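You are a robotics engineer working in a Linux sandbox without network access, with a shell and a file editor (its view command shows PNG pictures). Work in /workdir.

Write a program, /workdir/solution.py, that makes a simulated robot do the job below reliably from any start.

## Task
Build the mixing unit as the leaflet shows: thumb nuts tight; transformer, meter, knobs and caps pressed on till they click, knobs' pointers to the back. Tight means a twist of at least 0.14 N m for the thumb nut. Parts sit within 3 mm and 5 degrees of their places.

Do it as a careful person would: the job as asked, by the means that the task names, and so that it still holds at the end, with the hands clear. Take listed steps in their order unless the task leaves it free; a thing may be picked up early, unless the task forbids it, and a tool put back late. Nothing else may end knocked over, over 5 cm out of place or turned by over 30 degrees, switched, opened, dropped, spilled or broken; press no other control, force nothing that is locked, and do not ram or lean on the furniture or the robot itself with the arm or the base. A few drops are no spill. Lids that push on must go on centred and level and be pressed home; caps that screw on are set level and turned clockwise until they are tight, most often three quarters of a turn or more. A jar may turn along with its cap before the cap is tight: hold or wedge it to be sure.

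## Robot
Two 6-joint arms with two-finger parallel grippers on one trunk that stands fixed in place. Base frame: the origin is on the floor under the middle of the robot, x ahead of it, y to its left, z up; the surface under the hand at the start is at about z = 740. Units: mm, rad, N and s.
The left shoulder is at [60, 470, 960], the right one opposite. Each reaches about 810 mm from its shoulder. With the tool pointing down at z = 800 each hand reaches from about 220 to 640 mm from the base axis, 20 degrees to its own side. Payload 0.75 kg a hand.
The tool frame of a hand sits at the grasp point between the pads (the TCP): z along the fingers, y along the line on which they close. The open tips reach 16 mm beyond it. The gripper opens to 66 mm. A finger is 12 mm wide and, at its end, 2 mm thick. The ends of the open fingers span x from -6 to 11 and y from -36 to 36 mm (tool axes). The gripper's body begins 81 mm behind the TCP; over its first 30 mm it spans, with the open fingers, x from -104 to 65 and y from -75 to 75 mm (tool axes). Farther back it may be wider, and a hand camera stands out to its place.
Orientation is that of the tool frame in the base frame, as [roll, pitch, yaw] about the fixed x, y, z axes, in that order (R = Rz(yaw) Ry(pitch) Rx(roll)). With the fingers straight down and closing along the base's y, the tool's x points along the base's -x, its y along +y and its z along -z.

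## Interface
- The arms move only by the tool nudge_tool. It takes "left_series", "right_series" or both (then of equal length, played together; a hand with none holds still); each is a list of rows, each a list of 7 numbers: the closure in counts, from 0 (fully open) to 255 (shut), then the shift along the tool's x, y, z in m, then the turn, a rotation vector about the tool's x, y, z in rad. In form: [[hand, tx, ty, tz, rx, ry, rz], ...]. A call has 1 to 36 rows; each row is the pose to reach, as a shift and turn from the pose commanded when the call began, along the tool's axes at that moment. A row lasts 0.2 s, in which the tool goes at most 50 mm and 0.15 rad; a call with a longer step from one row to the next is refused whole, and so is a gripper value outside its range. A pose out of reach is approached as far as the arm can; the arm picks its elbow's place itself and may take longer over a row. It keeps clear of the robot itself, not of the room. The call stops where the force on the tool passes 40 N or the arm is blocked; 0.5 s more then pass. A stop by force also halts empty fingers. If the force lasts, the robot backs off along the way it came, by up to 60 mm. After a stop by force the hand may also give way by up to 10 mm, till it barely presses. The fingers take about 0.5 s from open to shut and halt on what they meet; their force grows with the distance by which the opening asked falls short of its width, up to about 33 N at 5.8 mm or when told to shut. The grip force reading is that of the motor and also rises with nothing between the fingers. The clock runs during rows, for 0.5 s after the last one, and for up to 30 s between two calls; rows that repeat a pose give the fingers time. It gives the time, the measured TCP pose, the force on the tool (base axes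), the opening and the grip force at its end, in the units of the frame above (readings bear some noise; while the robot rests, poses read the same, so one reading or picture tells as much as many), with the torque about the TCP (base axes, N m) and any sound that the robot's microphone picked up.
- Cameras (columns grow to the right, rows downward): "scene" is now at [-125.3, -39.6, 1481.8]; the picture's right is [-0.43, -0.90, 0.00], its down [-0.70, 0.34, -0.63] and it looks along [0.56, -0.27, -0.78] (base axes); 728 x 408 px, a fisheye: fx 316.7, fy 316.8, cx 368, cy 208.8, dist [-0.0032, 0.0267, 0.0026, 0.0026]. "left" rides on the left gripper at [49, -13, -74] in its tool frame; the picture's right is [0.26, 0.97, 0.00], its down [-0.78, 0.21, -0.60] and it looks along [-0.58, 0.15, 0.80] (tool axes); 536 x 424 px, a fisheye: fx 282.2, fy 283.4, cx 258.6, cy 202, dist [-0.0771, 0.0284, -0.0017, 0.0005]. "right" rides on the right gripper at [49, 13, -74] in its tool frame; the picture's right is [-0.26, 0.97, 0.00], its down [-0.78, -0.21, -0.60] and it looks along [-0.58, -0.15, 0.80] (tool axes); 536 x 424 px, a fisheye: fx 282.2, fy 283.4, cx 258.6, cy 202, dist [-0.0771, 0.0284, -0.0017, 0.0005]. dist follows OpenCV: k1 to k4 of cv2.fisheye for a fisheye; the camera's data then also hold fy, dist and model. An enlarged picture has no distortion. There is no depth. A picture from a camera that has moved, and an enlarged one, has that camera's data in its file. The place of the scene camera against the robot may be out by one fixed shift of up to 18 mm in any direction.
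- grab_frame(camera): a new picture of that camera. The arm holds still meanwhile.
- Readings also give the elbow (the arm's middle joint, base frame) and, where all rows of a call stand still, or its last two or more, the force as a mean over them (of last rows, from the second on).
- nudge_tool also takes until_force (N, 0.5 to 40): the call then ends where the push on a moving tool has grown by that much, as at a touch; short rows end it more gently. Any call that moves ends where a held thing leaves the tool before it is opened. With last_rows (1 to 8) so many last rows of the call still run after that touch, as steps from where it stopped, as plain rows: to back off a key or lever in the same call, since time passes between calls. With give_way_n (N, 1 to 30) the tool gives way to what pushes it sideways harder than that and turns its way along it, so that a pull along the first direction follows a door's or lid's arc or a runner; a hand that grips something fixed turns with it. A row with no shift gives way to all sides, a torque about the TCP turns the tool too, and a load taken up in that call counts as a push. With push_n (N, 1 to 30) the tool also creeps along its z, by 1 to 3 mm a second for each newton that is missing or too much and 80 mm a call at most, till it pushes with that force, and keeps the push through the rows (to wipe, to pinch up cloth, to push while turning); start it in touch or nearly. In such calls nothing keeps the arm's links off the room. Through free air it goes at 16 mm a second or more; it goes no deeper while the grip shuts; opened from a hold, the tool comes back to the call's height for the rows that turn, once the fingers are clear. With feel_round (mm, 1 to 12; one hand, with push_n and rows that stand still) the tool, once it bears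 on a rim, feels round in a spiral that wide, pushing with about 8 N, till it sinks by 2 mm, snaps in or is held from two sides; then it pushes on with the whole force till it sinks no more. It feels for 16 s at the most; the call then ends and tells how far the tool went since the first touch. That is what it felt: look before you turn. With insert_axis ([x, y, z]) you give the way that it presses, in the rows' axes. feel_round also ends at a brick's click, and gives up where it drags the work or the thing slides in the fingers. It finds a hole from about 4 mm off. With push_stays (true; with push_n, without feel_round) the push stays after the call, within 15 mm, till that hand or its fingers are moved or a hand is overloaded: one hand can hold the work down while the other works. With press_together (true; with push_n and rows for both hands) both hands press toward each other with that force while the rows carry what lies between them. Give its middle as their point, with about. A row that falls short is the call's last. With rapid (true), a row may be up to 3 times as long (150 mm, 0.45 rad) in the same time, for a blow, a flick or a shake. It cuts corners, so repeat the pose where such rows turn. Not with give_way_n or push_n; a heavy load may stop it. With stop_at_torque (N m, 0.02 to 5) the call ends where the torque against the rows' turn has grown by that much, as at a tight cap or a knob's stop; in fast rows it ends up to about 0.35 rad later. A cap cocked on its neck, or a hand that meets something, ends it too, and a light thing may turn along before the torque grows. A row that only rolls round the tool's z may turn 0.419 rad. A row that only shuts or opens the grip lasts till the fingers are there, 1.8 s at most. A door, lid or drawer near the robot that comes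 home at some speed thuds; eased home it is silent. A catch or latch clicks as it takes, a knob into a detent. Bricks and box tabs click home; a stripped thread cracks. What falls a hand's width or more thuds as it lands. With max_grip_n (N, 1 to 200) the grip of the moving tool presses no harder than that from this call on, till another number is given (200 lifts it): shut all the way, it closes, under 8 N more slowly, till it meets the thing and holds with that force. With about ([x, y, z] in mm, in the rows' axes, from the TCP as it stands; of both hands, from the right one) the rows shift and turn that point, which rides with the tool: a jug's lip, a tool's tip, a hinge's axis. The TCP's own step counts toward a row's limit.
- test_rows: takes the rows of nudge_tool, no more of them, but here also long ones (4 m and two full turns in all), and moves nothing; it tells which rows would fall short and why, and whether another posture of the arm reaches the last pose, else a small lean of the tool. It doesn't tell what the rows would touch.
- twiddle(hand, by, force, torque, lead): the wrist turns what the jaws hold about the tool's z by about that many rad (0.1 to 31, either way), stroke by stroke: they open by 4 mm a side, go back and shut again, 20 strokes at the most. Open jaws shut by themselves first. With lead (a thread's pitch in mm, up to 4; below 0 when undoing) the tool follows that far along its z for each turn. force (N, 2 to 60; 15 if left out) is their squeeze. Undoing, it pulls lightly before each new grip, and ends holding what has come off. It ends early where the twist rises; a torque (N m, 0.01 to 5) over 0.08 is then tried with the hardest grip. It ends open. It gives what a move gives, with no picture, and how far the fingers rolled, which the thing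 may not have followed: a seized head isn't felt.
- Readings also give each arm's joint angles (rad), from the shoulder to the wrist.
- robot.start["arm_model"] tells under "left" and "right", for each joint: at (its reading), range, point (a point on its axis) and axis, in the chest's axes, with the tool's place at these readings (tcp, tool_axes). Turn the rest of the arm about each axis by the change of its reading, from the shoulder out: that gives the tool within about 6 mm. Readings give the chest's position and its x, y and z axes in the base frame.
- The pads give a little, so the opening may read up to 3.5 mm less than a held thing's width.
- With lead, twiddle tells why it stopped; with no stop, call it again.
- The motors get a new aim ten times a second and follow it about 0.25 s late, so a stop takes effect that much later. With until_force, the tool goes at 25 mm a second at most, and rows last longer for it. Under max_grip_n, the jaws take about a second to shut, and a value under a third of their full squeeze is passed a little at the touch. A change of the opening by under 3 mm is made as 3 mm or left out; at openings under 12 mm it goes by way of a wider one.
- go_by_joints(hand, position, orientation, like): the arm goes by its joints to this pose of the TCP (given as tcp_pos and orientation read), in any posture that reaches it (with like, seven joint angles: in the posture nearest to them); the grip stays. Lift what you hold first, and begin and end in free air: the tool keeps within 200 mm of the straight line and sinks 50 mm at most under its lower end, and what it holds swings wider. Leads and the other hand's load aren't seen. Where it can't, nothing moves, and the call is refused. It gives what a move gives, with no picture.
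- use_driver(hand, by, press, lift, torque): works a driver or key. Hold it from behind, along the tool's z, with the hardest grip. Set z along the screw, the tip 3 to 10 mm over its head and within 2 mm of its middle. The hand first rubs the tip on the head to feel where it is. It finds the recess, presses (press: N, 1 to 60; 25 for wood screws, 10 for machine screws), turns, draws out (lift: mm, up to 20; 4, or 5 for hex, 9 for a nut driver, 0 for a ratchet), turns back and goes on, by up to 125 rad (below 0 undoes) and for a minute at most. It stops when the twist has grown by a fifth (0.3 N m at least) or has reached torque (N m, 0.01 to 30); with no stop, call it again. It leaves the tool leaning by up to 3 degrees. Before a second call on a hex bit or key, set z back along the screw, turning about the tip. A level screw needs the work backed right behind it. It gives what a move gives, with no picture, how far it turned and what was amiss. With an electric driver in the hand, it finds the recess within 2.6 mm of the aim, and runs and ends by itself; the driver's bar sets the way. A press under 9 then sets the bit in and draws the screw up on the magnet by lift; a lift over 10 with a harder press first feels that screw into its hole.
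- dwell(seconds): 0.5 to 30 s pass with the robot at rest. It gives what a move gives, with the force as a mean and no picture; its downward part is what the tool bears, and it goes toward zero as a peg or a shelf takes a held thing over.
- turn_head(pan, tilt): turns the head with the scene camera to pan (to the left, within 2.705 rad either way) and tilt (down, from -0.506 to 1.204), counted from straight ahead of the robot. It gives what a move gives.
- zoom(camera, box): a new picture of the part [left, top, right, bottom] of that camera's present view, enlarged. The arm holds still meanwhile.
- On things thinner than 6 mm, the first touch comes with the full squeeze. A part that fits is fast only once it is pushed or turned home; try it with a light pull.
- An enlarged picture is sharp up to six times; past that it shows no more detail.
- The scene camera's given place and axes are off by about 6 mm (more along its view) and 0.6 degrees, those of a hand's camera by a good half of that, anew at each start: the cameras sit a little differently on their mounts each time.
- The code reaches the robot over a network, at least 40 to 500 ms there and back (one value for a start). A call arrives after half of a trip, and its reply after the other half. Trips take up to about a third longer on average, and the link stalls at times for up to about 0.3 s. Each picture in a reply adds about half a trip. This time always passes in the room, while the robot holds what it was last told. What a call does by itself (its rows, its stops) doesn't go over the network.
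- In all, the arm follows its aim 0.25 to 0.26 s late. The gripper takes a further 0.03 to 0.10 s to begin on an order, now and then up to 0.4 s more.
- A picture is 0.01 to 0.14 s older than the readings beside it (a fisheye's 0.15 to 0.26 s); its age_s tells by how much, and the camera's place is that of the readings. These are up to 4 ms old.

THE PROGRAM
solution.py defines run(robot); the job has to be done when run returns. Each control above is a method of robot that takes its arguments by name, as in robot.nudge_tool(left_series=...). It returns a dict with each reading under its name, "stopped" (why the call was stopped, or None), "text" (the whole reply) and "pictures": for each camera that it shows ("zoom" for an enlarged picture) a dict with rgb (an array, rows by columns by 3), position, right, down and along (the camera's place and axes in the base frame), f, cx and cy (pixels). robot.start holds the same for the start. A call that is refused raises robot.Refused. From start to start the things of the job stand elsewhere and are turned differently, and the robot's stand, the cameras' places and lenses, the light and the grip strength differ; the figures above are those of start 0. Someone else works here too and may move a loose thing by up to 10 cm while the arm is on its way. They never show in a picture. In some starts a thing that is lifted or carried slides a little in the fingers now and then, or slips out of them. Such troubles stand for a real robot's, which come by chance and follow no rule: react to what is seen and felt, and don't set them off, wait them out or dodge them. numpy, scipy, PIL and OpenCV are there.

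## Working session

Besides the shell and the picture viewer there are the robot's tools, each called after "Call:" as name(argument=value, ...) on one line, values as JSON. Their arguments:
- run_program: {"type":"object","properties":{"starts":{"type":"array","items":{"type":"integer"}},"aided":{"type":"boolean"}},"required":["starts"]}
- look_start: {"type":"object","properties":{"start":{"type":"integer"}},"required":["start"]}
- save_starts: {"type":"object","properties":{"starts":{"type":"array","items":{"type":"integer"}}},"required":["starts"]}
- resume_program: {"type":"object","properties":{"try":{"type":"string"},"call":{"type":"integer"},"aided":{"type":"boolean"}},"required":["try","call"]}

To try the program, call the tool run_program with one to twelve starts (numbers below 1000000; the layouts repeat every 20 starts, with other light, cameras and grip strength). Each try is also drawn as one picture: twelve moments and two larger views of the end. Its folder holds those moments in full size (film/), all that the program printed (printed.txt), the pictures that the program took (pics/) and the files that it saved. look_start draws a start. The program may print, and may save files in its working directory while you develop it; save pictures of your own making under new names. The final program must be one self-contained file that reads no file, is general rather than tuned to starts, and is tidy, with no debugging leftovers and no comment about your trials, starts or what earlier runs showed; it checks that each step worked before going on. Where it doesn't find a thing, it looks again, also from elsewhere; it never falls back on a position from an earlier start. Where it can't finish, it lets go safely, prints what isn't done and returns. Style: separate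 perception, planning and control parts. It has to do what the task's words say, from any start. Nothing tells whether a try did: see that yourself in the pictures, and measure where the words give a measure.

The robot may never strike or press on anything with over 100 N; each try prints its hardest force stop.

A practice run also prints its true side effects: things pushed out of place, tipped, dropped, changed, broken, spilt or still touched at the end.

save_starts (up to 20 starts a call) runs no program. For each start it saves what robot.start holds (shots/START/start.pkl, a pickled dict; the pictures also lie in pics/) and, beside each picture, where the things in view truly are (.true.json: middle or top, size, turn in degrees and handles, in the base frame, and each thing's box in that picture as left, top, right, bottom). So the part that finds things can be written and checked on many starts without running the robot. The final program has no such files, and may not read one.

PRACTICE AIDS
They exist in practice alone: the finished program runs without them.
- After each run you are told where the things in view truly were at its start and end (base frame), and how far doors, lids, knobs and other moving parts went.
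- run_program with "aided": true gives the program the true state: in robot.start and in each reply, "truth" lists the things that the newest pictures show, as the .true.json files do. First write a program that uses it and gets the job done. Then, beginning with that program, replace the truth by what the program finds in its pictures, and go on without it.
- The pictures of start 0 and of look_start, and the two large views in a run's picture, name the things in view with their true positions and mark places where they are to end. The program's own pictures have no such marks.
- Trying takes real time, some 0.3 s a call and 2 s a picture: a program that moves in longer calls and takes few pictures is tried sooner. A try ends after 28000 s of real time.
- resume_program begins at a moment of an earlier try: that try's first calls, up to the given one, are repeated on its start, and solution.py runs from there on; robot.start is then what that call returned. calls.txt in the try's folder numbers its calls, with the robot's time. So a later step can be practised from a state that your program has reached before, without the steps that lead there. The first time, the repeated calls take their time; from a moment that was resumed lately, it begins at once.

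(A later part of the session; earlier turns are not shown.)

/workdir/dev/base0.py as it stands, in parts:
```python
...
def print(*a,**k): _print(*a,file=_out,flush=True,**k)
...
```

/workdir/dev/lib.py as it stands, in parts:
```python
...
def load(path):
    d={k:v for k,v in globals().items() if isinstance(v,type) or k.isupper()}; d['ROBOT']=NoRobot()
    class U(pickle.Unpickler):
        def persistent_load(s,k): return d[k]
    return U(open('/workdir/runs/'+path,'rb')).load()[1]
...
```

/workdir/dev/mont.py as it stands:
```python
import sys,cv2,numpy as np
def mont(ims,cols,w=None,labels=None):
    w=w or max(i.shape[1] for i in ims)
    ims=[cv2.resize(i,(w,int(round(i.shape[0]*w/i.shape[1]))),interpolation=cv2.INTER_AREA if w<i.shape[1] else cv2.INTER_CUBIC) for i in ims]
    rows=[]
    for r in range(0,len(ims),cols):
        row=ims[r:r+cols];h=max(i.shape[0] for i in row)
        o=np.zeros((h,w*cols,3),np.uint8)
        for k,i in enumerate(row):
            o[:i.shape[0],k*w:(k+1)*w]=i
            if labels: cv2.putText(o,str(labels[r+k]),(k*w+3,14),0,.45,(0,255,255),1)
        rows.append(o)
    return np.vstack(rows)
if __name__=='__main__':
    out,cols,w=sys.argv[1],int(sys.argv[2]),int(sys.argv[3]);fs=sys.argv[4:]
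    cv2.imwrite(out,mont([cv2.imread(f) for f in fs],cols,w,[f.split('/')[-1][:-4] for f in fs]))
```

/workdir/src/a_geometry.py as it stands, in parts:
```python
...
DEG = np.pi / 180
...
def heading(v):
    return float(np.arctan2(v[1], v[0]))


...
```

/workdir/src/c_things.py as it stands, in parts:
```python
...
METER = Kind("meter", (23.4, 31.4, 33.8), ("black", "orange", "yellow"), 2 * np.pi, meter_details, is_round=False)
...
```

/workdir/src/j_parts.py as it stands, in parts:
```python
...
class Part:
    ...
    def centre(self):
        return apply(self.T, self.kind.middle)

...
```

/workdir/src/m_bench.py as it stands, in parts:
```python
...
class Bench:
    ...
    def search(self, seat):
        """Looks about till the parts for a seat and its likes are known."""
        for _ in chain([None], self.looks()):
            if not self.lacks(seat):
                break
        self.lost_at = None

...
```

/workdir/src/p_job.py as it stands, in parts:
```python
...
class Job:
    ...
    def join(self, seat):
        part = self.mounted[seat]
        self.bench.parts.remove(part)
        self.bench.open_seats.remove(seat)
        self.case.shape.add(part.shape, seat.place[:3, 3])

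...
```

```bash
cd /workdir && sed -n 1,75p src/d_vision.py; sed -n 150,294p src/c_things.py
```

```text
# =====================================================================================
# Perception: pictures, and fitting the edges of a known shape to them
# =====================================================================================


FISHEYE_FIELD = 1.0
DIRECTIONS = 12
CHANCE = 0.4


class Picture:
    """One picture, with its lens and the pose of its camera in the frame of the work in hand."""

    def __init__(self, data, camera):
        self.rgb = np.asarray(data["rgb"])
        self.size = np.array(self.rgb.shape[1::-1])
        self.f = np.array([data["f"], data.get("fy", data["f"])], float)
        self.centre = np.array([data["cx"], data["cy"]], float)
        self.dist = np.asarray(data["dist"], float) if data.get("model") == "fisheye" else None
        self.camera = camera
        self.blockers = []
        self.tone = cv2.GaussianBlur(self.rgb.astype(np.float32), (0, 0), 0.9)
        self.even = np.sqrt(self.tone + 10) * 20
        slope = np.linalg.norm(self.even[::4, 2::4] - self.even[::4, :-2:4], axis=2) / 2
        self.grain = max(0.8, float(np.median(slope)))

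    @cached_property
    def crests(self):
        """For each direction of an edge, how near each pixel is to the crest of one, 0 to 1."""
        offsets = np.dstack(np.meshgrid(*[np.arange(-4.0, 5)] * 2))
        strengths, tops = [], []
        for normal in np.arange(DIRECTIONS) * np.pi / DIRECTIONS:
            across, along = np.moveaxis(offsets @ rz(normal)[:2, :2], 2, 0)
            kernel = across * np.exp(-across ** 2 / 1.0 - along ** 2 / 10)
            slope = cv2.filter2D(self.even, -1, kernel / (kernel * across).sum())
            strengths.append(np.sqrt(cv2.transform(slope * slope, np.ones((1, 3)))))
            tops.append(cv2.dilate(strengths[-1], np.uint8((np.abs(along) < 0.6) & (np.abs(across) < 1.6))))
        strengths = np.array(strengths)
        crest = (strengths > 0.92 * np.array(tops)) & (strengths > 0.85 * strengths.max(0))
        sureness = crest * np.sqrt(np.clip((strengths / self.grain - 1.5) / 10, 0, 1))
        return np.array([cv2.GaussianBlur(cv2.dilate(layer, np.ones((3, 3))), (0, 0), 1.2) for layer in sureness])

    def _bend(self, theta):
        t2 = theta * theta
        k = self.dist
        return 1 + t2 * (k[0] + t2 * (k[1] + t2 * (k[2] + t2 * k[3])))

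    def project(self, points):
        P = (np.asarray(points, float) - self.camera[:3, 3]) @ self.camera[:3, :3]
        if self.dist is None:
            return self.centre + self.f * P[..., :2] / np.maximum(P[..., 2:], 1e-3)
        r = np.linalg.norm(P[..., :2], axis=-1, keepdims=True) + 1e-9
        theta = np.minimum(np.arctan2(r, P[..., 2:]), 1.6)
        return self.centre + self.f * P[..., :2] / r * theta * self._bend(theta)

    def rays(self, pixels):
        a = (np.asarray(pixels, float) - self.centre) / self.f
        if self.dist is None:
            d = unit(np.concatenate([a, np.ones_like(a[..., :1])], -1))
        else:
            bent = np.linalg.norm(a, axis=-1, keepdims=True) + 1e-9
            theta = bent
            for _ in range(10):
                theta = bent / self._bend(theta)
            d = np.concatenate([a / bent * np.sin(theta), np.cos(theta)], -1)
        return d @ self.camera[:3, :3].T

    def inside(self, pixels, margin=3):
        ok = ((pixels > margin) & (pixels < self.size - 1 - margin)).all(-1)
        if self.dist is not None:
            ok &= np.linalg.norm((pixels - self.centre) / self.f, axis=-1) < FISHEYE_FIELD
        return ok

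    def sample(self, pixels, image=None):
        image = self.tone if image is None else image
        self.turns = np.array([[turned(np.eye(4), rx(flip) @ rz(spin), self.middle) for spin in spins]
                               for flip in (0, np.pi)])
        self.skin = self.shape.edge_points(EX * 1e3)[::2]

    def resting_turns(self):
        """How the plain body may lie on a level top, up to a turn about the upright."""
        turns = [np.eye(3), rx(np.pi / 2)] + [ry(np.pi / 2)] * (not self.is_round)
        return turns + [R @ rx(np.pi) for R in turns] * (self.low > 0)


def nut_details(s, diameter, top):
    s.cylinder(0, 0, 3.9, top, diameter)
    s.cylinder(0, 0, 0, 3.9, 14.4)
    for z, facing in ((top, EZ), (0, -EZ)):
        s.circle(0, 0, z, 5.5, facing=facing)
        s.mark(grid([-4, 4], [-4, 0, 4], [z]), z * EZ, facing)


def transformer_details(s, diameter, top):
    s.cylinder(0, 0, 1.5, top - 1, diameter, edges="ts", weight=0.6)
    s.circle(0, 0, 1.5, diameter, facing=EZ, weight=0.4)
    s.cylinder(0, 0, top - 1, top, diameter - 2, edges="t")
    s.cylinder(0, 0, 0, 1.5, diameter - 2.5, edges="")
    s.circle(0, 0, 0, diameter - 2.5, facing=-EZ)


def knob_details(s, diameter, top):
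    r = diameter / 2
    s.cylinder(0, 0, 0, top - 1, diameter)
    s.cylinder(0, 0, top - 1, top, diameter - 2, edges="t", weight=0.7)
    s.circle(0, 0, 0, 6.7, facing=-EZ)
    s.rectangle((r - 1) / 2, 0, top + 0.3, r - 1, 2.2, facing=EZ, weight=2.0)
    pointer, stripe = grid(np.linspace(2, r - 2.5, 4), [0], [top]), grid([r], [0], np.linspace(5, 13, 3))
    for side in (1, -1):
        s.line((r + 0.2, side * 1.1, 2), (r + 0.2, side * 1.1, top - 2), facing=EX)
        s.mark(pointer, pointer + side * 2.5 * EY, EZ)
        s.mark(stripe, stripe @ rz(side * 3 / r), EX)


def cap_details(s, length, top):
    s.box(0, 0, 0, 9.8, length, 15, edges="sb")
    s.rectangle(0, 0, 9.8, length, 15, weight=0.6)
    s.box(0, 0, 9.8, top - 0.3, length - 0.3, 14.5, edges="ts")
    s.rectangle(0, 0, top + 0.2, 2.1, 13, facing=EZ, weight=2.0)
    s.rectangle(0, 0, 0, 7.2, 3.5, facing=-EZ, weight=0.5)
    stripe = grid([0], np.linspace(-5, 5, 4), [top])
    for side in (1, -1):
        s.mark(stripe, stripe + side * 3 * EX, EZ)


def meter_details(s, depth, top):
    s.box(0, 0, 0.3, top - 0.4, depth, 31.4, edges="sb")
    s.rectangle(0, 0, top - 0.4, depth, 31.4, weight=0.5)
    s.rectangle(2, 0, top + 0.1, 16.6, 28.9, facing=EZ, weight=2.0)
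    across = np.linspace(-12, 12, 12)
    s.mark(grid([8], across, [top]), grid([-9.2], across, [top]), EZ)


NUT = Kind("thumb nut", (21.55, 21.55, 13), ("orange", "yellow"), 0, nut_details, low=4)
TRANSFORMER = Kind("transformer", (21.85, 21.85, 24), ("orange", "yellow"), 0, transformer_details)
METER = Kind("meter", (23.4, 31.4, 33.8), ("black", "orange", "yellow"), 2 * np.pi, meter_details, is_round=False)
MASTER = Kind("master knob", (27.8, 27.8, 17), ("black",), 2 * np.pi, knob_details)
KNOB = Kind("gain knob", (19.85, 19.85, 17), tuple(CHANNELS), 2 * np.pi, knob_details)
CAP = Kind("fader cap", (21.6, 15, 15), tuple(CHANNELS), np.pi, cap_details, is_round=False)
KINDS = (NUT, TRANSFORMER, METER, MASTER, KNOB, CAP)


ON_BOARD, ON_PANEL = BOARD_LEVEL + BOARD_THICKNESS, PANEL_LEVEL + PANEL_THICKNESS


class Seat:
    """The place of a part on the unit. The part meets it entry mm higher up."""

    def __init__(self, kind, colour, at, level, top):
        self.kind, self.colour = kind, colour
        self.place = pose(p=(*at, level))
        self.entry = top - level
        self.name = f"{colour} {kind.name}" if colour else kind.name

    def takes(self, part):
        return part.kind is self.kind and self.colour in (None, part.colour)

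    def shape_on(self, unit_shape):
        """The unit's shape with only the edges round this seat, of the case or the board that bears it."""
        bearer = Shape(0.7)
        bearer.add(*((case_shape(0.7), (0, 0, 0)) if self.kind is NUT else (board_shape(0.7), (0, 0, BOARD_LEVEL))))
        away = np.abs(bearer.rows[:, :2] - self.place[:2, 3])
        bearer.rows[(away > self.kind.size[:2] / 2 + 4).any(1), 10] *= 0.2
        s = copy.copy(unit_shape)
        s.step = bearer.step
        s.rows = bearer.rows[(away < 45).all(1) & (bearer.rows[:, 2] > min(self.place[2, 3], ON_PANEL) + 0.3)]
        return s


BOARD_SEATS = [Seat(METER, None, METER_AT, ON_BOARD, BOARD_LEVEL + 9.1),
               Seat(TRANSFORMER, None, TRANSFORMER_AT, ON_BOARD, BOARD_LEVEL + 8.4)]
NUT_SEATS = [Seat(NUT, None, at, ON_PANEL, STUD_TOP) for at in STUDS]
KNOB_SEATS = [Seat(KNOB if colour else MASTER, colour, at, ON_PANEL + 2, BOARD_LEVEL + SHAFT_TOP)
              for colour, at in zip([None, *CHANNELS], POTS[-1:] + POTS)]
CAP_SEATS = [Seat(CAP, colour, (TANG_X[colour], y), ON_PANEL + 3, BOARD_LEVEL + TANG_TOP)
             for colour, y in CHANNELS.items()]

TIP = 17.5
PAD = np.array([3.0, 0.0, TIP])
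FULL_OPENING, TAPER = 66.0, 0.099


def finger_point(side, opening, x, z, outward=0.0):
    """A point on or behind the inner face of a finger, in the tool's frame."""
    return np.array([x - 0.75 + 0.0043 * z, side * (opening / 2 + 0.14 + TAPER * (16 - z) + 0.008 * x + outward), z])


def finger_blocks(side, opening):
    """The corners of two convex blocks that enclose a finger."""
    tip = [(9.1, TIP, 0), (-1, TIP, 0), (9.1, TIP, 1.6), (-1, TIP, 1.6)]
    waist = [(18.3, -30, 0), (-17.6, -30, 0), (18.3, -30, 18.4), (-17.6, -30, 12)]
    root = [(28, -46, 0), (28, -46, 18), (-25, -50, 0), (22, -81, 0), (22, -81, 18), (-25, -81, 0), (-25, -81, 18)]
    return [np.array([finger_point(side, opening, *c) for c in corners]) for corners in (tip + waist, waist + root)]


def fingers_shape(opening):
    s = Shape(1.0)
    for side in (1, -1):
        def at(*place):
            return finger_point(side, opening, *place)
        inward = -side * EY
        s.line(at(9.09, 17.97), at(-1, 17.88), facing=inward)
        s.line(at(-1, 17.88), at(-24.5, -50), facing=inward)
        s.line(at(2.82, 0.1), at(-13.8, -48), facing=inward)
        s.line(at(2.82, 0.1), at(9.9, -36), facing=inward)
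        s.line(at(9.09, 17.97), at(18.3, -30), facing=inward, weight=0.3)
        s.line(at(9.09, 17.97, 1.57), at(15.54, -15.6, 13.35), weight=0.5)
    return s


def hand_shape(opening):
    """What the hand hides from its own camera."""
    s = Shape(1.0)
    for side in (1, -1):
        for corners in finger_blocks(side, opening):
            s.block(corners)
    s.box(-45, 0, -130, -72, 130, 150, edges="")
    return s
```

```bash
cd /workdir && cat > dev/r12.py <<'E'
exec(open('/workdir/dev/lib.py').read())
for run in ('037_start166/s3.ck','036_start166/s2.ck','037_start166/s2.ck'):
    try: j=load(run)
    except Exception as e: print(run,e); continue
    b=j.bench
    print(run,'mat',b.mat[:3,3],heading(b.mat[:3,0])/DEG,[(p.name,p.centre.round(),round(p.tilt/DEG)) for p in b.parts if p.centre[1]>-100], b.left.arm.shoulder)
    p=[p for p in b.parts if p.kind is METER][0]; print(p.T)
E
python3 dev/r12.py; ls runs/037_start166/ov | head -40 | tr '\n' ' '; python3 - <<'E'
import json,glob
for f in glob.glob('/workdir/shots/6/pics/*true.json')+glob.glob('/workdir/shots/6/*true.json'):
    d=json.load(open(f)); 
    d=d if isinstance(d,list) else d.get('things',d)
    for t in d:
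        if 'meter' in t['name']: print(t)
E
```

```text
037_start166/s3.ck [Errno 2] No such file or directory: '/workdir/runs/037_start166/s3.ck'
036_start166/s2.ck mat [ 460.09 -345.62  748.1 ] 0.1829599080893762 [('thumb nut', array([381.,  51., 757.]), 0), ('thumb nut', array([425., -55., 756.]), 0), ('thumb nut', array([373., -58., 757.]), 0), ('meter', array([446.,  98., 758.]), 106), ('transformer', array([297., -15., 760.]), 0), ('thumb nut', array([510., 104., 751.]), 90), ('master knob', array([288.,  29., 760.]), 119)] [ 48.88 470.84 957.08]
[[  0.01  -0.87  -0.49 454.37]
 [ -0.3   -0.47   0.83  84.2 ]
 [ -0.95   0.14  -0.27 762.08]
 [  0.     0.     0.     1.  ]]
037_start166/s2.ck mat [ 459.31 -347.78  748.05] 0.20421233323975327 [('thumb nut', array([380.,  51., 757.]), 0), ('thumb nut', array([424., -55., 757.]), 0), ('thumb nut', array([372., -58., 757.]), 0), ('meter', array([446.,  98., 757.]), 106), ('thumb nut', array([509., 104., 751.]), 90), ('transformer', array([296., -15., 760.]), 0)] [ 48.43 471.53 958.56]
[[  0.01  -0.87  -0.49 453.84]
 [ -0.3   -0.47   0.83  84.3 ]
 [ -0.95   0.14  -0.27 761.67]
 [  0.     0.     0.     1.  ]]
0111_sight.jpg 0117_hold.jpg 0119_hold.jpg 0121_hold.jpg 0121_sight.jpg 0123_hold.jpg 0123_sight.jpg 0129_hold.jpg 0131_hold.jpg 0139_view.jpg 0143_view.jpg {'name': 'level meter', 'centre': [445.0, 99.0, 758.0], 'size': [32.0, 24.0, 34.0], 'yaw': -153.0, 'tilt': 107, 'foot_top_z': [740.0, 777.0], 'box': [248, 113, 267, 131]}
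{'name': 'level meter', 'centre': [445.0, 99.0, 758.0], 'size': [32.0, 24.0, 34.0], 'yaw': -153.0, 'tilt': 107, 'foot_top_z': [740.0, 777.0], 'box': [494, 20, 535, 75]}
{'name': 'level meter', 'centre': [445.0, 99.0, 758.0], 'size': [32.0, 24.0, 34.0], 'yaw': -153.0, 'tilt': 107, 'foot_top_z': [740.0, 777.0], 'box': [215, 123, 245, 155]}
```

```bash
cd /workdir && for s in 162 172; do grep -n -B6 -A1 -E "TROUBLE the meter does not lie|TROUBLE the fingers did not close on the board" runs/037_start$s/out.txt | grep -v "parts \[" | cut -c1-190; done; grep -n -B14 -A3 "TROUBLE the red fader" runs/037_start162/out.txt | cut -c1-220 | grep -v "parts \["
```

```text
68-[172 429s]     view left ('meter', 0.89, 104, array([392. , -68. , 759.1]), 90, 21, 0)
69-[176 436s]     view left ('meter', 0.88, 84, array([392.4, -67.7, 762.4]), 86, 1, 0)
70-[179 442s]     view left ('meter', 0.91, 89, array([392. , -67.7, 759.6]), 90, 35, 0)
71-[183 448s]     view left ('thumb nut', 0.88, 79, array([361.7, -20.7, 756.2]), 1, 67, 120)
72-[183 450s] relay meter right 4.36 [10, 0] [407.46 -60.9  762.02] 6.123233995736762e-17
73-[189 459s]     track 0.86 [    0.11    -0.01    -0.12  1957.6  -2414.28     1.35]
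74:[189 459s] TROUBLE the meter does not lie as it seemed to
75-[196 468s]    refound case 0.81 [ 0.2  -0.62 -0.    0.03 -0.03  0.86]
30-[114 306s] grip 0.062105442207764816 4.00000000163873
31-[117 315s]     sight board [0.47, 0.81] 1089 [ -1.7  -29.48  -0.2    1.11   3.34   1.88]
32-[119 320s]       settle [  1.17 -23.88 -16.2   -0.52   0.59  -0.89] [-34.24  47.73   0.     0.    25.11   0.  ]
33-[120 322s]       settle [  2.13 -23.62 -15.25  -0.44   0.41  -1.06] [-35.15  45.17   0.     0.    22.73   5.2 ]
34-[121 323s]     at grip [ -2.13  23.46  25.24  30.98 -21.52  38.96]
35-[121 323s]     shut 27.2 15.7
36:[123 327s] TROUBLE the fingers did not close on the board as they should
37-[130 335s]    refound case 0.85 [-0.01 -0.08 -0.    0.07 -0.06  0.03]
--
73-[168 398s] STEP 3 the meter at [ 28. -74.]
74-[168 398s] case needs 0 [-1. -0. -0.]
75-[174 407s]     view left ('meter', 0.89, 189, array([448. ,  90.5, 756.8]), 76, 91, 23)
76-[178 415s]     view left ('meter', 0.94, 230, array([446.8,  90.2, 757.3]), 75, 133, 80)
77-[178 416s] relay meter left 2.1 [37, 28] [352.19   9.79 751.1 ] 0.9702957262759965
78-[183 423s]     track 0.77 [    1.15    -0.46    -2.35 -1881.37 -2350.53   876.41]
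79:[183 423s] TROUBLE the meter does not lie as it seemed to
80-[190 431s]    refound case 0.8 [ 0.12 -0.95  0.01  0.03 -0.07  1.47]
697-[1448 2932s]    dip (0, 0) sunk 1.84 [ -2.2    1.64   8.46 -57.86 -90.66  13.74] [-0.1, 0.0, 2.9]
698-[1449 2935s]    sunk [  -1.02    3.89    7.88  -53.41 -105.18   22.16]
699-[1450 2939s]    press 8 [  0.08   3.28   7.51  11.47 -10.91  14.06] [-2.2, -1.1, 9.1] 0
700-[1451 2942s]    >> nudge_tool stopped in row 6 (right hand): the force on the tool passed its limit at 40 N (the readings are from after the stop); the commanded pose is now the measured one
701-[1451 2942s]    press 15 [-1.49  4.18  4.25 10.99 -7.02  9.92] [-2.0, -0.4, 5.1] 0
702-[1453 2944s]     hold 0.81 [ 0.02 -0.24 -0.11 41.57 14.41 16.72] 14.2
703-[1457 2949s]     sight case [0.78] 963 [-0.1   0.81 -0.27  6.96 -0.35 -0.62]
704-[1458 2950s]    mounted red fader cap [0.21, 0.22, 0.24] [ -0.69   0.28   8.04  18.07  -7.33 -64.54] [([397.0, -156.0, 802.0], [794.0, 809.0], 91.0, 0)]
705-[1462 2955s]     sight case [0.82] 872 [-0.32 -0.51 -0.5   5.38  2.07  1.47]
706-[1463 2956s]    mounted red fader cap [0.19, 0.26, 0.26] [ 0.86  2.37  9.67 39.21 10.27  1.33] [([397.0, -156.0, 802.0], [794.0, 809.0], 91.0, 0)]
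707-[1467 2962s]     sight case [0.79] 847 [ 0.13 -0.11 -0.12  0.62 -6.16  0.33]
708-[1468 2963s]    mounted red fader cap [0.37, 0.22, 0.23] [-1.47  2.25 -0.33  6.78 12.94 -2.46] [([397.0, -156.0, 802.0], [794.0, 809.0], 91.0, 0)]
709-[1472 2970s]     sight case [0.84] 820 [-0.47 -0.04 -1.04  8.79  1.67 -0.47]
710-[1473 2971s]    mounted red fader cap [0.4, 0.54, 0.41] [-2.25  2.41  1.48  1.65  0.46 19.93] [([397.0, -156.0, 802.0], [794.0, 809.0], 91.0, 0)]
711:[1473 2971s] TROUBLE the red fader cap has not stayed on its seat
712-[1480 2981s]    refound case 0.83 [-0.29 -0.62 -0.03  0.   -0.01 -2.05]
714-[1480 2983s] case needs 0 [-1. -0. -0.]
```

```bash
cd /workdir && sed -n '/STEP 18/,/END/p' runs/037_start180/out.txt | grep -v -E "parts \[|settle|sight|refound" | cut -c1-170 | head -70
```

```text
[1357 2749s] STEP 18 the blue fader cap at [-36.1 -28. ]
[1357 2749s] case needs 0 [-1. -0. -0.]
[1361 2754s]     view right ('blue fader cap', 0.84, 71, array([ 295.9, -588.3,  754.8]), 89, 30, 99)
[1361 2754s] relay blue fader cap right 2.29 [34, 42] [ 311.35 -583.02  750.25] 0.9702957262759963
[1366 2759s]     track 0.78 [-0.1  -0.95  0.3   9.67 28.04  4.58]
[1370 2762s]     at grip [ -1.34   0.07  -0.13 -12.01  30.8   -0.89]
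[1375 2767s]     hold 0.76 [  1.68  -0.08  -1.35 -26.51 -15.9  -20.96] 21.8
[1378 2775s]     put [-4.05  3.08 -1.12 24.42 20.39 17.13]
[1384 2781s]     view right ('blue fader cap', 0.92, 124, array([ 305.8, -579.7,  754.7]), 91, 65, 125)
[1384 2782s] relay blue fader cap right 2.93 [28, 50] [ 311.16 -586.64  750.25] 0.9702957262759965
[1388 2786s]     track 0.93 [  0.74  -0.81  -0.13 -25.06 -51.44 -10.63]
[1390 2788s]     at grip [-0.05  0.61  0.45  9.35  3.1   0.03]
[1395 2792s]     hold 0.95 [  1.33  -0.26  -1.14 -42.99   7.43 -21.79] 21.6
[1398 2800s]     put [-5.4   3.21 -2.28 17.27 43.16 -4.04]
[1404 2806s]     view right ('blue fader cap', 0.83, 70, array([ 305.4, -581.5,  754.7]), 89, 33, 99)
[1404 2807s] relay blue fader cap right 2.77 [27, 50] [ 311.35 -583.02  750.25] 0.9702957262759963
[1409 2812s]     track 0.8 [ 0.1  -0.95  0.7  -2.68 11.85 -2.17]
[1412 2814s]     at grip [-1.01 -0.12  0.56 11.27  0.48 -3.41]
[1417 2819s]     hold 0.85 [  1.31  -0.24  -0.28 -23.25  54.02  -4.2 ] 21.6
[1420 2826s]     put [-5.17  1.46 -1.65 18.52 20.81  8.48]
[1426 2831s]     view right ('blue fader cap', 0.93, 127, array([ 304.4, -583.7,  754.6]), 91, 70, 125)
[1426 2831s] relay blue fader cap right 2.87 [28, 50] [ 311.35 -583.02  750.25] 0.9702957262759963
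[1431 2835s]     track 0.96 [  0.31  -0.59   0.68 -20.85 -36.93   1.86]
[1435 2838s]     at grip [-0.07 -0.07 -0.24  4.86 -1.82  0.32]
[1440 2842s]     hold 0.95 [  0.54  -0.17  -0.92 -43.17   4.62 -13.65] 21.6
[1443 2849s]     put [-1.95  0.67 -0.83 10.06 12.06 10.17]
[1449 2855s]     view right ('blue fader cap', 0.83, 70, array([ 307.6, -584. ,  754.6]), 89, 32, 99)
[1449 2855s] relay blue fader cap right 2.83 [27, 50] [ 311.16 -586.64  750.25] 0.9702957262759965
[1454 2859s]     track 0.87 [ 0.5  -0.63  1.52  9.59 16.74  8.06]
[1458 2862s]     at grip [-1.34  0.79  0.73  4.36 15.44 -2.93]
[1463 2867s]     hold 0.85 [  0.9   -0.18   0.35 -20.74  19.41  -2.12] 21.6
[1466 2874s]     put [-2.17  4.95 -1.99 17.95 24.66 -0.31]
[1472 2882s]     view right ('blue fader cap', 0.94, 92, array([ 308.3, -580.1,  754.8]), 89, 50, 99)
[1472 2882s] relay blue fader cap right 2.84 [27, 50] [ 311.16 -586.64  750.25] 0.9702957262759965
[1477 2888s]     track 0.9 [ 0.67 -0.82  0.73 24.36  2.38 -9.66]
[1479 2890s]     at grip [ 0.7  -0.29  1.32 -1.31 -2.21  2.61]
[1484 2897s]     hold 0.91 [  1.72  -0.25  -0.18 -31.49   9.76  12.32] 21.6
[1487 2905s]     put [-3.43  3.9  -1.97 21.05 28.11 -4.61]
[1493 2913s]     view right ('blue fader cap', 0.83, 69, array([ 307.2, -580.7,  754.5]), 89, 34, 99)
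[1493 2913s] relay blue fader cap right 2.84 [27, 50] [ 311.16 -586.64  750.25] 0.9702957262759965
[1498 2920s]     track 0.86 [ 0.6  -0.63  1.49 17.52  8.28  1.03]
[1501 2923s]     at grip [-0.89 -0.81  0.32 -8.83  4.87 -3.26]
[1506 2928s]     hold 0.85 [  1.2   -0.23   0.26 -17.1   12.29  -3.32] 21.6
[1509 2936s]     put [-1.29  2.69 -2.02 13.93 17.1  -3.93]
[1511 2939s] TROUBLE the blue fader cap does not come to stand within reach
[1518 2950s] case needs 0 [-1. -0. -0.]
[1522 2955s]     view right ('blue fader cap', 0.94, 92, array([ 309.3, -582. ,  754.6]), 89, 50, 99)
[1522 2956s] relay blue fader cap right 2.83 [27, 50] [ 311.16 -586.64  750.25] 0.9702957262759965
[1527 2963s]     track 0.95 [  0.66  -0.94   1.62  27.8   15.72 -10.33]
[1529 2964s]     at grip [-0.8   0.3   0.63 -1.93  3.14  2.39]
[1534 2970s]     hold 0.93 [  0.86  -0.21   0.07 -27.93  -3.82  -7.67] 21.6
[1537 2978s]     put [-3.12  3.65 -0.92 13.52 13.85 -3.05]
[1543 2986s]     view right ('blue fader cap', 0.83, 68, array([ 307.6, -581. ,  754.7]), 89, 30, 99)
[1543 2986s] relay blue fader cap right 2.77 [27, 50] [ 311.35 -583.02  750.25] 0.9702957262759963
[1548 2992s]     track 0.82 [ 0.52 -0.82  1.09 22.75  2.95  0.53]
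[1550 2994s]     at grip [-0.11  0.3   1.41 -1.32 -1.28  3.81]
[1555 2999s]     hold 0.85 [  0.89  -0.21   0.21 -23.37   3.49  -4.63] 21.6
[1556 3003s]    >> nudge_tool heard: thud | stopped in row 22 (right hand): the held thing left the tool; the commanded pose is now the measured one
[1556 3003s] TROUBLE the arm was stopped on its way
[1564 3015s] case needs 0 [-1. -0. -0.]
[1568 3021s]     view right ('blue fader cap', 0.91, 137, array([ 312.6, -534.9,  755.1]), 0, 99, 125)
[1568 3021s] fit blue fader cap 0.0 0
[1572 3025s]     track 0.87 [ -0.04  -0.7   -0.08 -15.55   8.44  -3.92]
[1575 3027s]     at grip [-0.03  0.57 -0.5   0.94  2.23 -0.28]
[1579 3032s]     hold 0.9 [  -1.15    0.11   -0.43   -1.34  -14.92 -181.35] 14.4
[1583 3039s]     hold 0.88 [  0.08   0.    -0.09 -10.68  -3.87  -2.86] 14.4
[1583 3040s]     seat 0.88 112 [-0.36  0.5  -0.02] [0.06 0.04 0.15]
[1592 3051s]       withheld -0.62 [1.3  0.93]
[1593 3052s]    dip (0, 0) sunk 1.94 [ 0.31  2.04  8.36  3.01 -9.69 -4.3 ] [0.2, -0.8, 3.8]
[1594 3056s]    sunk [  2.28   2.75   8.01   6.11 -22.91  -6.59]
```

```bash
cd /workdir && sed -n 684,697p runs/037_start162/out.txt | cut -c1-200; sed -n '/^1435 /,/^1452 /p' runs/037_start162/calls.txt | tr '\n' ';'; ls runs/037_start180/ov | grep -E "^1(36[0-9]|37|38|39|40)" | tr '\n' ' '; cd runs/037_start180/ov; python3 /workdir/dev/mont.py /tmp/r70.png 3 420 1361_view.jpg 1366_track.jpg 1375_hold.jpg 1384_view.jpg 1388_track.jpg 1395_hold.jpg
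```

```text
[1434 2915s]       settle [ 0.77 -1.49  0.23  0.09  0.15 -0.08] [ 0.    0.    0.   -8.88  0.    5.6 ]
[1435 2917s]       settle [ 0.67 -2.15  0.32  0.1   0.19 -0.08] [  0.    -1.84   0.   -10.95   4.85   7.56]
[1436 2918s]       settle [ 1.63 -0.74 -0.05  0.15  0.22 -0.06] [ 0.    0.    0.   -9.39 -2.77  6.44]
[1437 2919s]       settle [ 0.49 -2.79 -0.05  0.16  0.31 -0.1 ] [  0.     0.     0.   -12.48   7.72   9.18]
[1438 2920s]       settle [ 1.73 -0.55  0.05  0.26  0.31 -0.16] [ 0.    0.    0.   -9.24 -3.56 11.61]
[1439 2921s]       settle [ 2.27 -1.6  -0.01  0.27  0.34 -0.14] [  0.     0.     0.   -15.3    0.    13.34]
[1440 2922s]       settle [ 1.62 -0.17 -0.09  0.35  0.4  -0.12] [ 0.    0.    0.   -7.44 -4.39  9.2 ]
[1441 2923s]       settle [ 0.64 -1.28  0.07  0.34  0.47 -0.11] [-9.71  0.    0.   17.68  0.   -5.65]
[1442 2924s]       settle [ 2.82 -2.48  0.46  0.26  0.37 -0.03] [  0.    -2.03   0.   -21.07   0.     8.89]
[1443 2926s]       settle [ 1.54 -1.7   0.42  0.32  0.45 -0.08] [-4.97 -2.55  0.    0.    0.    1.56]
[1444 2927s]       settle [ 2.02 -1.88  0.42  0.3   0.45 -0.06] [  0.    -1.9    0.   -15.58   0.     8.47]
[1445 2928s]       settle [ 1.55 -0.56 -0.15  0.31  0.52 -0.06] [ 0.    0.    0.   -8.73 -2.77  6.79]
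[1447 2930s]       withheld -1.96 [-1.26  0.98]
[1448 2932s]    dip (0, 0) sunk 1.84 [ -2.2    1.64   8.46 -57.86 -90.66  13.74] [-0.1, 0.0, 2.9]
1435 2536.3 s nudge_tool;1436 2537.9 s nudge_tool;1437 2539.4 s nudge_tool;1438 2541.0 s nudge_tool;1439 2542.5 s nudge_tool;1440 2544.1 s nudge_tool;1441 2545.7 s nudge_tool;1442 2547.2 s nudge_tool;1443 2548.8 s nudge_tool;1444 2550.4 s nudge_tool;1445 2551.9 s nudge_tool;1446 2553.5 s nudge_tool;1447 2555.0 s nudge_tool;1448 2556.5 s nudge_tool;1449 2558.5 s nudge_tool;1450 2561.2 s nudge_tool;1451 2563.1 s nudge_tool;1452 2563.3 s grab_frame;1361_view.jpg 1366_track.jpg 1375_hold.jpg 1384_view.jpg 1388_track.jpg 1395_hold.jpg 1404_view.jpg 1409_track.jpg 
```

View /tmp/r70.png

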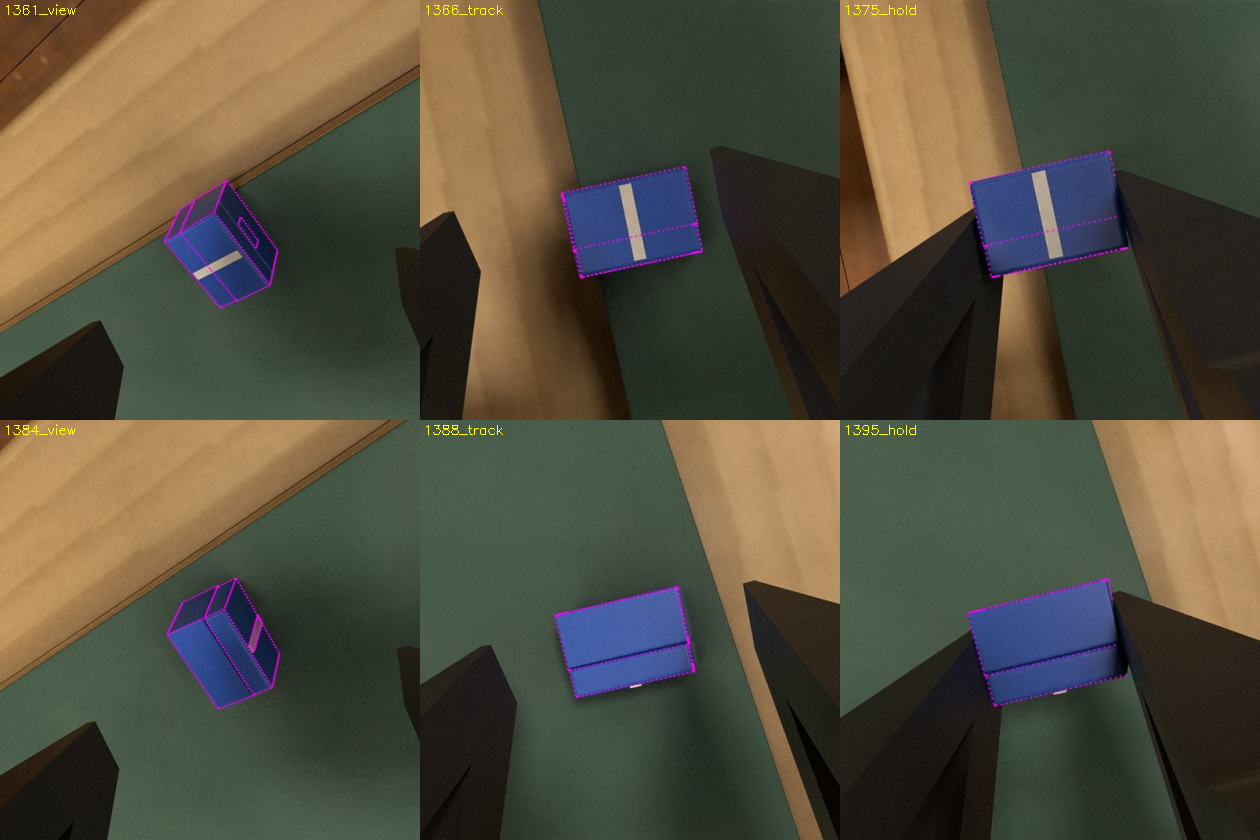

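```bash
cd /workdir && sed -n 674,684p runs/037_start162/out.txt | cut -c1-170; cat > dev/r13.py <<'E'
exec(open('/workdir/dev/lib.py').read())
for s in (162,172,175,180):
  for k in (5,9,14,15,18):
    j=load(f'037_start{s}/s{k}.ck'); print(s,k,(j.hand.arm.trim*1e3).round(1).tolist())
E
python3 dev/r13.py; grep -n "def distinct" -A12 src/*.py | cut -c1-150
```

```text
[1420 2895s]       settle [ 0.88 -0.32  0.47  0.02  0.02 -0.05] [ 0.   -3.49  0.    0.    0.    0.  ]
[1420 2895s]     at grip [-0.88  0.32 -0.79 -1.85 -1.95  1.8 ]
[1425 2901s]     hold 0.91 [  -1.45   -0.02   -0.13    1.7    -9.03 -161.44] 14.2
[1429 2908s]     hold 0.85 [-0.07 -0.05  0.1   7.4  -5.56  7.91] 14.2
[1429 2908s]     sight case [0.8] 824 [ 0.56 -0.06 -0.64  1.28 -4.63 -1.07]
[1429 2909s]     seat 0.74 224 [-0.71  0.64 -0.01] [0.06 0.04 0.15]
[1430 2911s]       settle [ 2.53 -2.67  0.6  -0.01 -0.02  0.03] [  0.    -3.58   0.   -20.26   0.     4.93]
[1431 2912s]       settle [ 0.71 -1.28  0.65  0.04  0.06 -0.01] [ 0.   -3.88  0.   -7.79  0.    1.82]
[1432 2913s]       settle [ 0.11 -1.08 -0.03  0.04  0.11 -0.07] [ 0.    0.    0.   -4.63  3.11  4.81]
[1433 2914s]       settle [ 0.98 -1.6  -0.06  0.05  0.12 -0.05] [  0.     0.     0.   -10.09   0.     4.69]
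[1434 2915s]       settle [ 0.77 -1.49  0.23  0.09  0.15 -0.08] [ 0.    0.    0.   -8.88  0.    5.6 ]
162 5 [[0.2, -5.0, 1.0, 1.0, -1.0, -3.3], [0.1, 5.2, 3.2, 9.3, -4.4, 1.9]]
162 9 [[1.1, -10.2, 3.8, -2.4, 0.8, -4.9], [0.7, -5.6, 10.4, 0.1, 1.0, -0.2]]
162 14 [[-1.7, -15.9, 5.2, -2.3, 3.4, -4.5], [1.1, -10.0, 10.3, -3.0, 6.5, -0.6]]
162 15 [[-3.4, -5.7, -1.2, -0.9, -4.2, 3.9], [2.7, 3.5, 7.4, 0.7, 4.2, -0.4]]
162 18 [[-0.2, -4.5, -0.6, 1.3, -0.4, 1.8], [-0.3, 4.1, 2.2, -0.0, -1.6, -2.5]]
172 5 [[0.2, -2.1, -2.1, 4.5, -3.4, 3.0], [-0.9, 1.8, 6.4, 1.2, 3.1, 1.6]]
172 9 [[2.0, -9.5, -2.2, -3.9, 4.8, -1.8], [-1.7, -4.5, 1.5, -0.0, 5.1, 0.8]]
172 14 [[-1.4, -12.5, -6.3, -1.7, 7.0, -7.7], [-2.2, -3.9, -3.0, -1.6, 12.6, 1.7]]
172 15 [[-1.1, -12.0, -6.3, -1.5, 8.0, -5.5], [-2.0, -5.1, -2.1, -0.6, 12.8, -0.5]]
172 18 [[-2.1, -10.5, -7.7, -4.1, 10.5, -5.7], [1.9, -5.8, -3.7, 0.4, 13.4, 0.4]]
175 5 [[-0.2, -3.2, -1.0, -0.2, 0.4, -0.3], [2.0, 2.2, 2.3, 4.0, 5.0, 4.2]]
175 9 [[0.1, -12.4, 3.8, -1.9, 4.3, 1.0], [0.3, -7.3, 4.7, 0.7, 3.5, -0.5]]
175 14 [[-0.3, -14.9, -2.5, 0.6, 8.2, -4.1], [0.4, -8.1, -0.5, 0.7, 12.4, -1.6]]
175 15 [[-0.7, -14.7, -1.4, 1.5, 8.1, -4.8], [-0.7, -8.6, -0.7, 1.1, 12.3, -3.8]]
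175 18 [[-1.7, -16.5, -1.1, 0.7, 9.5, -5.7], [-1.8, -10.0, -1.7, 2.7, 11.5, -3.3]]
180 5 [[-0.8, -5.4, -1.8, 4.5, -3.8, -0.5], [0.9, 0.8, 6.3, 8.6, 2.2, 0.4]]
180 9 [[-2.3, -5.9, 1.2, 1.5, 2.5, -5.8], [0.8, -6.4, 15.6, 2.8, 4.8, -4.3]]
180 14 [[-2.9, -8.6, -0.9, 1.6, 5.6, -7.2], [-3.9, -4.3, 2.5, 2.1, 4.3, -7.0]]
180 15 [[-3.4, -7.2, -1.5, 1.3, 4.8, -8.0], [-3.9, -4.8, 1.4, 3.6, 6.5, -8.1]]
180 18 [[-0.8, -4.1, -4.1, -0.5, -1.0, -2.1], [-1.1, 0.7, -0.6, 3.0, 0.9, 0.1]]
src/d_vision.py:246:def distinct(poses, keep, shift, turn):
src/d_vision.py-247-    """The first poses that differ from each other by more than this shift or this turn."""
src/d_vision.py-248-    kept = []
src/d_vision.py-249-    for T in poses:
src/d_vision.py-250-        if len(kept) < keep and all((np.array(gap(T, other)) > (shift, turn)).any() for other in kept):
src/d_vision.py-251-            kept.append(T)
src/d_vision.py-252-    return kept
src/d_vision.py-253-
src/d_vision.py-254-
src/d_vision.py-255-def rectangles_in(picture, plane, size, span, keep=4, cell=3.0):
src/d_vision.py-256-    """Poses in the plane of a given pose at which a rectangle of this size has edges along all of its sides."""
src/d_vision.py-257-    n = int(span / cell)
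src/d_vision.py-258-    steps = np.arange(-n, n + 1) * cell
```

```bash
cd /workdir && cat > dev/r14.py <<'E'
import re,glob,collections
rows=collections.defaultdict(list)
for f in sorted(glob.glob('/workdir/runs/03[67]_start*/out.txt')):
    L=open(f).read().split('\n'); step=''
    for i,l in enumerate(L):
        m=re.search(r'STEP \d+ the (.*?)( at|$)',l)
        if m: step=m.group(1).split()[-1]
        if re.search(r'\]    sunk \[',l) and step in('cap','knob','meter','transformer'):
            v=[float(x) for x in re.search(r'sunk \[(.*?)\]',l).group(1).split()]
            d=re.search(r'(sunk|circled) (\S+) \[(.*?)\]',L[i-1]) or re.search(r'(sunk|circled) (\S+) \[(.*?)\]',L[i-2])
            nxt=' '.join(L[i-1:i+14]); nxt=nxt.split('mounted')[0]
            pr=re.findall(r'press (\d+) .*?\] (\d)(?: |$)',nxt)
            ok='click' in nxt
            dv=[float(x) for x in d.group(3).split()]
            rows[step].append((ok,float(d.group(2)),round((dv[0]**2+dv[1]**2)**.5,1),round((v[0]**2+v[1]**2)**.5,1),v[2],pr[-1][0] if pr else '-'))
for k,r in rows.items():
    g=[x for x in r if x[0]]
    import numpy as np
    a=np.array([x[1:5] for x in g]); print(k,len(g),'dip depth, dip off, sunk off, sunk h: min',a.min(0),'med',np.median(a,0),'max',a.max(0),collections.Counter(x[5] for x in g))
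    print('   no click:',[x[1:] for x in r if not x[0]])
    if k=='cap': print('   ',sorted((x[4],x[3],x[5]) for x in g)[-8:])
E
python3 dev/r14.py
```

```text
Traceback (most recent call last):
  File "/workdir/dev/r14.py", line 19, in <module>
    a=np.array([x[1:5] for x in g]); print(k,len(g),'dip depth, dip off, sunk off, sunk h: min',a.min(0),'med',np.median(a,0),'max',a.max(0),collections.Counter(x[5] for x in g))
                                                                                                ~~~~~^^^
ValueError: zero-size array to reduction operation minimum which has no identity
```

```bash
cd /workdir && grep -m3 -n -i -E "click|snap" runs/037_start172/out.txt | cut -c1-160; sed -i "s/ok='click' in nxt/ok=bool(re.search('click|snap',nxt))/; s/    a=np.array(\[x\[1:5\]/    if not g: continue\n    a=np.array([x[1:5]/" dev/r14.py; python3 dev/r14.py
```

```text
122:[267 557s]    >> nudge_tool heard: snap
144:[298 604s]    >> nudge_tool heard: snap
476:[1067 2271s]    >> nudge_tool heard: snap
meter 11 dip depth, dip off, sunk off, sunk h: min [2.26 1.   0.3  0.61] med [3.69 1.4  1.2  1.41] max [4.72 2.1  1.6  2.39] Counter({'15': 10, '22': 1})
   no click: [(1.31, 0.4, 1.2, 5.49, '35')]
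transformer 12 dip depth, dip off, sunk off, sunk h: min [2.24 0.3  0.3  0.95] med [3.275 1.15  0.75  1.77 ] max [4.78 2.2  1.6  3.15] Counter({'8': 7, '15': 5})
   no click: []
knob 37 dip depth, dip off, sunk off, sunk h: min [1.42 0.4  0.1  0.  ] med [2.94 1.   1.   0.81] max [5.11 2.2  2.6  1.96] Counter({'8': 19, '15': 18})
   no click: []
cap 26 dip depth, dip off, sunk off, sunk h: min [1.51 0.2  0.1  0.48] med [2.75 1.2  0.7  0.89] max [4.06 3.   1.5  3.54] Counter({'8': 26})
   no click: [(1.84, 2.7, 4.0, 7.88, '15'), (1.94, 2.1, 3.6, 8.01, '35')]
    [(1.32, 0.4, '8'), (1.48, 0.9, '8'), (1.54, 0.9, '8'), (1.75, 0.7, '8'), (1.86, 0.7, '8'), (2.44, 0.8, '8'), (3.45, 1.1, '8'), (3.54, 1.5, '8')]
```

```bash
cd /workdir && cat dev/e19.py; grep -l "resumed(" dev/e*.py | tail -2; cat $(grep -l "resumed(" dev/e*.py | tail -1) | head -30; cat dev/build.py dev/ed.py; sed -n 76,100p src/d_vision.py; grep -n "CHECKPOINT s5 \|CHECKPOINT s11 " runs/037_start165/out.txt; grep -n "CHECKPOINT s2 " runs/037_start166/out.txt
```

```text
# drop tests, chosen by the start number
START = int(os.getcwd().split('start')[-1])
_rng = np.random.default_rng(START)
_dropped = set()
def _drop_parts(kinds):
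    real = Hand.enter_part
    def enter_part(self, seat, place):
        if seat.kind in kinds and seat not in _dropped:
            _dropped.add(seat)
            case = self.bench.case
            T = case.T @ place @ inv(self.hold)
            spot = apply(case.T, (_rng.uniform(-70, 50), _rng.uniform(-95, 95), 0))
            T = shifted(T, np.r_[(spot - apply(T, PAD))[:2], MAT_TOP + _rng.uniform(85, 110) - apply(T, PAD)[2]])
            self.travel(T)
            log('DROP', seat.name, (inv(case.T) @ T)[:3, 3])
            self.arm.open_to(40); self.arm.shut()
            self.check_hold()
        real(self, seat, place)
    Hand.enter_part = enter_part
def _drop_fixtures():
    real = Hand.enter_fixture
    def enter_fixture(self, place, entry, clearance, aside):
        if self.held.name not in _dropped:
            _dropped.add(self.held.name)
            T = shifted(self.bench.case.T @ place, (_rng.uniform(-20, 20), _rng.uniform(-70, 70), 0))
            self.carry_to(T)
            log('DROP', self.held.name)
            self.arm.open_to(40); self.glide(shifted(self.arm.tool, EZ * 30)); self.arm.shut()
            self.check_hold()
        real(self, place, entry, clearance, aside)
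    Hand.enter_fixture = enter_fixture
def carry_on(job, first):
    steps = job.steps()
    for k in range(first, len(steps)):
        if MODE == 'A' and k in (7, 8, 9):
            continue
        log('STEP', k, steps[k][0])
        if not job.attempt(steps[k][1]):
            log('FAILED', k)
            checkpoint(f'f{k}', job)
            if k < 6: break
            seat = steps[k][1].args[0]
            job.bench.open_seats.remove(seat)
        checkpoint(f's{k}', job)
        if MODE == 'B' and k == 5: break
    job.leave()
    log('END', k)
MODE = {2: 'A', 3: 'B'}.get(START // 1000)
if MODE:
    TRIES = 4
    carry_out = carry_on
    if MODE == 'A': _drop_parts((NUT, MASTER, KNOB, CAP))
    else: _drop_parts((METER, TRANSFORMER)); _drop_fixtures()
dev/e17.py
dev/e18.py
def wide_hold(hand):
    wide = hand.camera.wide(); p = wide.in_frame(hand.arm.tool); hold = hand.hold
    fit = locate(PANEL, hold, [p], [3, 1, 3, 0.05, 0.05, 0.05], 16, pivot=PAD)
    if fit.score < 0.75:
        fit = max([fit] + [fit_edges(PANEL, turned(hold, rot(v), PAD), [p], [3, 1, 3, .1, .2, .1], (12, 7, 4, 3), PAD, most=250) for v in grid([-.2, -.1, 0, .1, .2], np.arange(-.4, .5, .1), [-.1, 0, .1])], key=lambda f: f.score)
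    a = hand.arm
    log('   HOLD', round(fit.score, 2), difference(fit.T @ inv(hold) @ pose(p=PAD), pose(p=PAD)) * SC, 'open', a.opening, 'G', a.reading('grasp_force'), a.reading('contact_force'), a.reading('torque'), 'pad in panel', apply(inv(fit.T), PAD), 'tilt', rotvec(a.tool @ fit.T)[:2] * 1e3)
    snap(p, [(PANEL, fit.T)], 'hold'); hand.hold = fit.T
def trial(j, name, G, opening, below):
    b = j.bench; hand = b.right; arm = hand.arm; panel = b.panel
    log('TRIAL', name)
    hand.travel(shifted(panel.T @ G, EZ * 45)); arm.open_to(opening)
    seen = hand.sight(panel); T = seen @ G
    hand.glide(shifted(T, EZ * 14)); hand.glide(shifted(T, EZ * 3)); arm.settle(shifted(T, EZ * 2), within=0.8, tries=3)
    arm.dip(arm.tool[2, 3] - T[2, 3] + below)
    log('at', difference(arm.tool @ pose(p=PAD), T @ pose(p=PAD)) * SC, arm.reading('torque'))
    arm.shut(); hand.hold = inv(arm.tool) @ seen; wide_hold(hand)
    T = arm.tool
    arm.load = (hand.hold[:3, 3], -3 * EZ)
    hand.glide(shifted(T, EZ * 25)); wide_hold(hand)
    if arm.opening > 6 and apply(arm.tool @ hand.hold, panel.corners)[:, 2].min() > 752:
        hand.glide(shifted(T, EZ * 50)); wide_hold(hand)
        arm.send([shifted(arm.aim, EZ * z) for z in (10, 0, 10, 0)]); wide_hold(hand)
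        RB.dwell(seconds=15); wide_hold(hand)
        hand.glide(shifted(T, EZ * 20))
    hand.glide(shifted(T, EZ * 3)); arm.dip(arm.tool[2, 3] - T[2, 3] + 1); arm.load = NO_LOAD
    arm.open_to(opening); hand.glide(shifted(T, EZ * 45)); hand.sight(panel)
def run(robot):
    robot = wrapped(robot); j = resumed(robot, 's4')
    def leg(z, lean, x=-32, roll=TAPER):
"""build.py [dev tail files...] : concatenates src/*.py (+ tails) into solution.py"""
import glob,sys
parts=[open(f).read().rstrip('\n') for f in sorted(glob.glob('/workdir/src/*.py'))+sys.argv[1:]]
open('/workdir/solution.py','w').write('\n\n\n'.join(parts)+'\n')
def _path(p): return p if '/' in p else '/workdir/src/'+p+('' if p.endswith('.py') else '.py')
def sub(path, old, new, n=1):
    path=_path(path)
    s=open(path).read(); assert s.count(old)>=1, (path, old); open(path,'w').write(s.replace(old,new) if n==0 else s.replace(old,new,n))
def between(path, a, b, new):
    path=_path(path)
    s=open(path).read(); i=s.index(a); j=len(s) if b is None else s.index(b,i+1); open(path,'w').write(s[:i]+new+s[j:])
        flat = np.asarray(pixels, np.float32).reshape(-1, 2)
        width = 1024
        padded = np.zeros((-(-len(flat) // width) * width, 2), np.float32)
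        padded[:len(flat)] = flat
        if not len(flat):
            return np.zeros((*np.shape(pixels)[:-1], 3), np.float32)
        out = cv2.remap(image, padded.reshape(-1, width, 2), None, cv2.INTER_LINEAR,
                        borderMode=cv2.BORDER_REPLICATE)
        return out.reshape(-1, 3)[:len(flat)].reshape(*np.shape(pixels)[:-1], 3).astype(np.float32)

    def in_frame(self, T):
        """The same picture for work in the frame of a thing that is at T."""
        other = copy.copy(self)
        other.camera = inv(T) @ self.camera
        other.blockers = [(shape, inv(T) @ at, margin) for shape, at, margin in self.blockers]
        return other

    def sees(self, points):
        """Which points are in the frame and not behind one of the picture's blockers."""
        ok = self.inside(self.project(points))
        for shape, T, margin in self.blockers:
            back = inv(T)
            ok[ok] = ~shape.hides(apply(back, points[ok]), apply(back, self.camera[:3, 3]), margin)
        return ok

157:[325 596s] CHECKPOINT s5 call 325
484:[1121 2427s] CHECKPOINT s11 call 1121
49:[133 343s] CHECKPOINT s2 call 133
```

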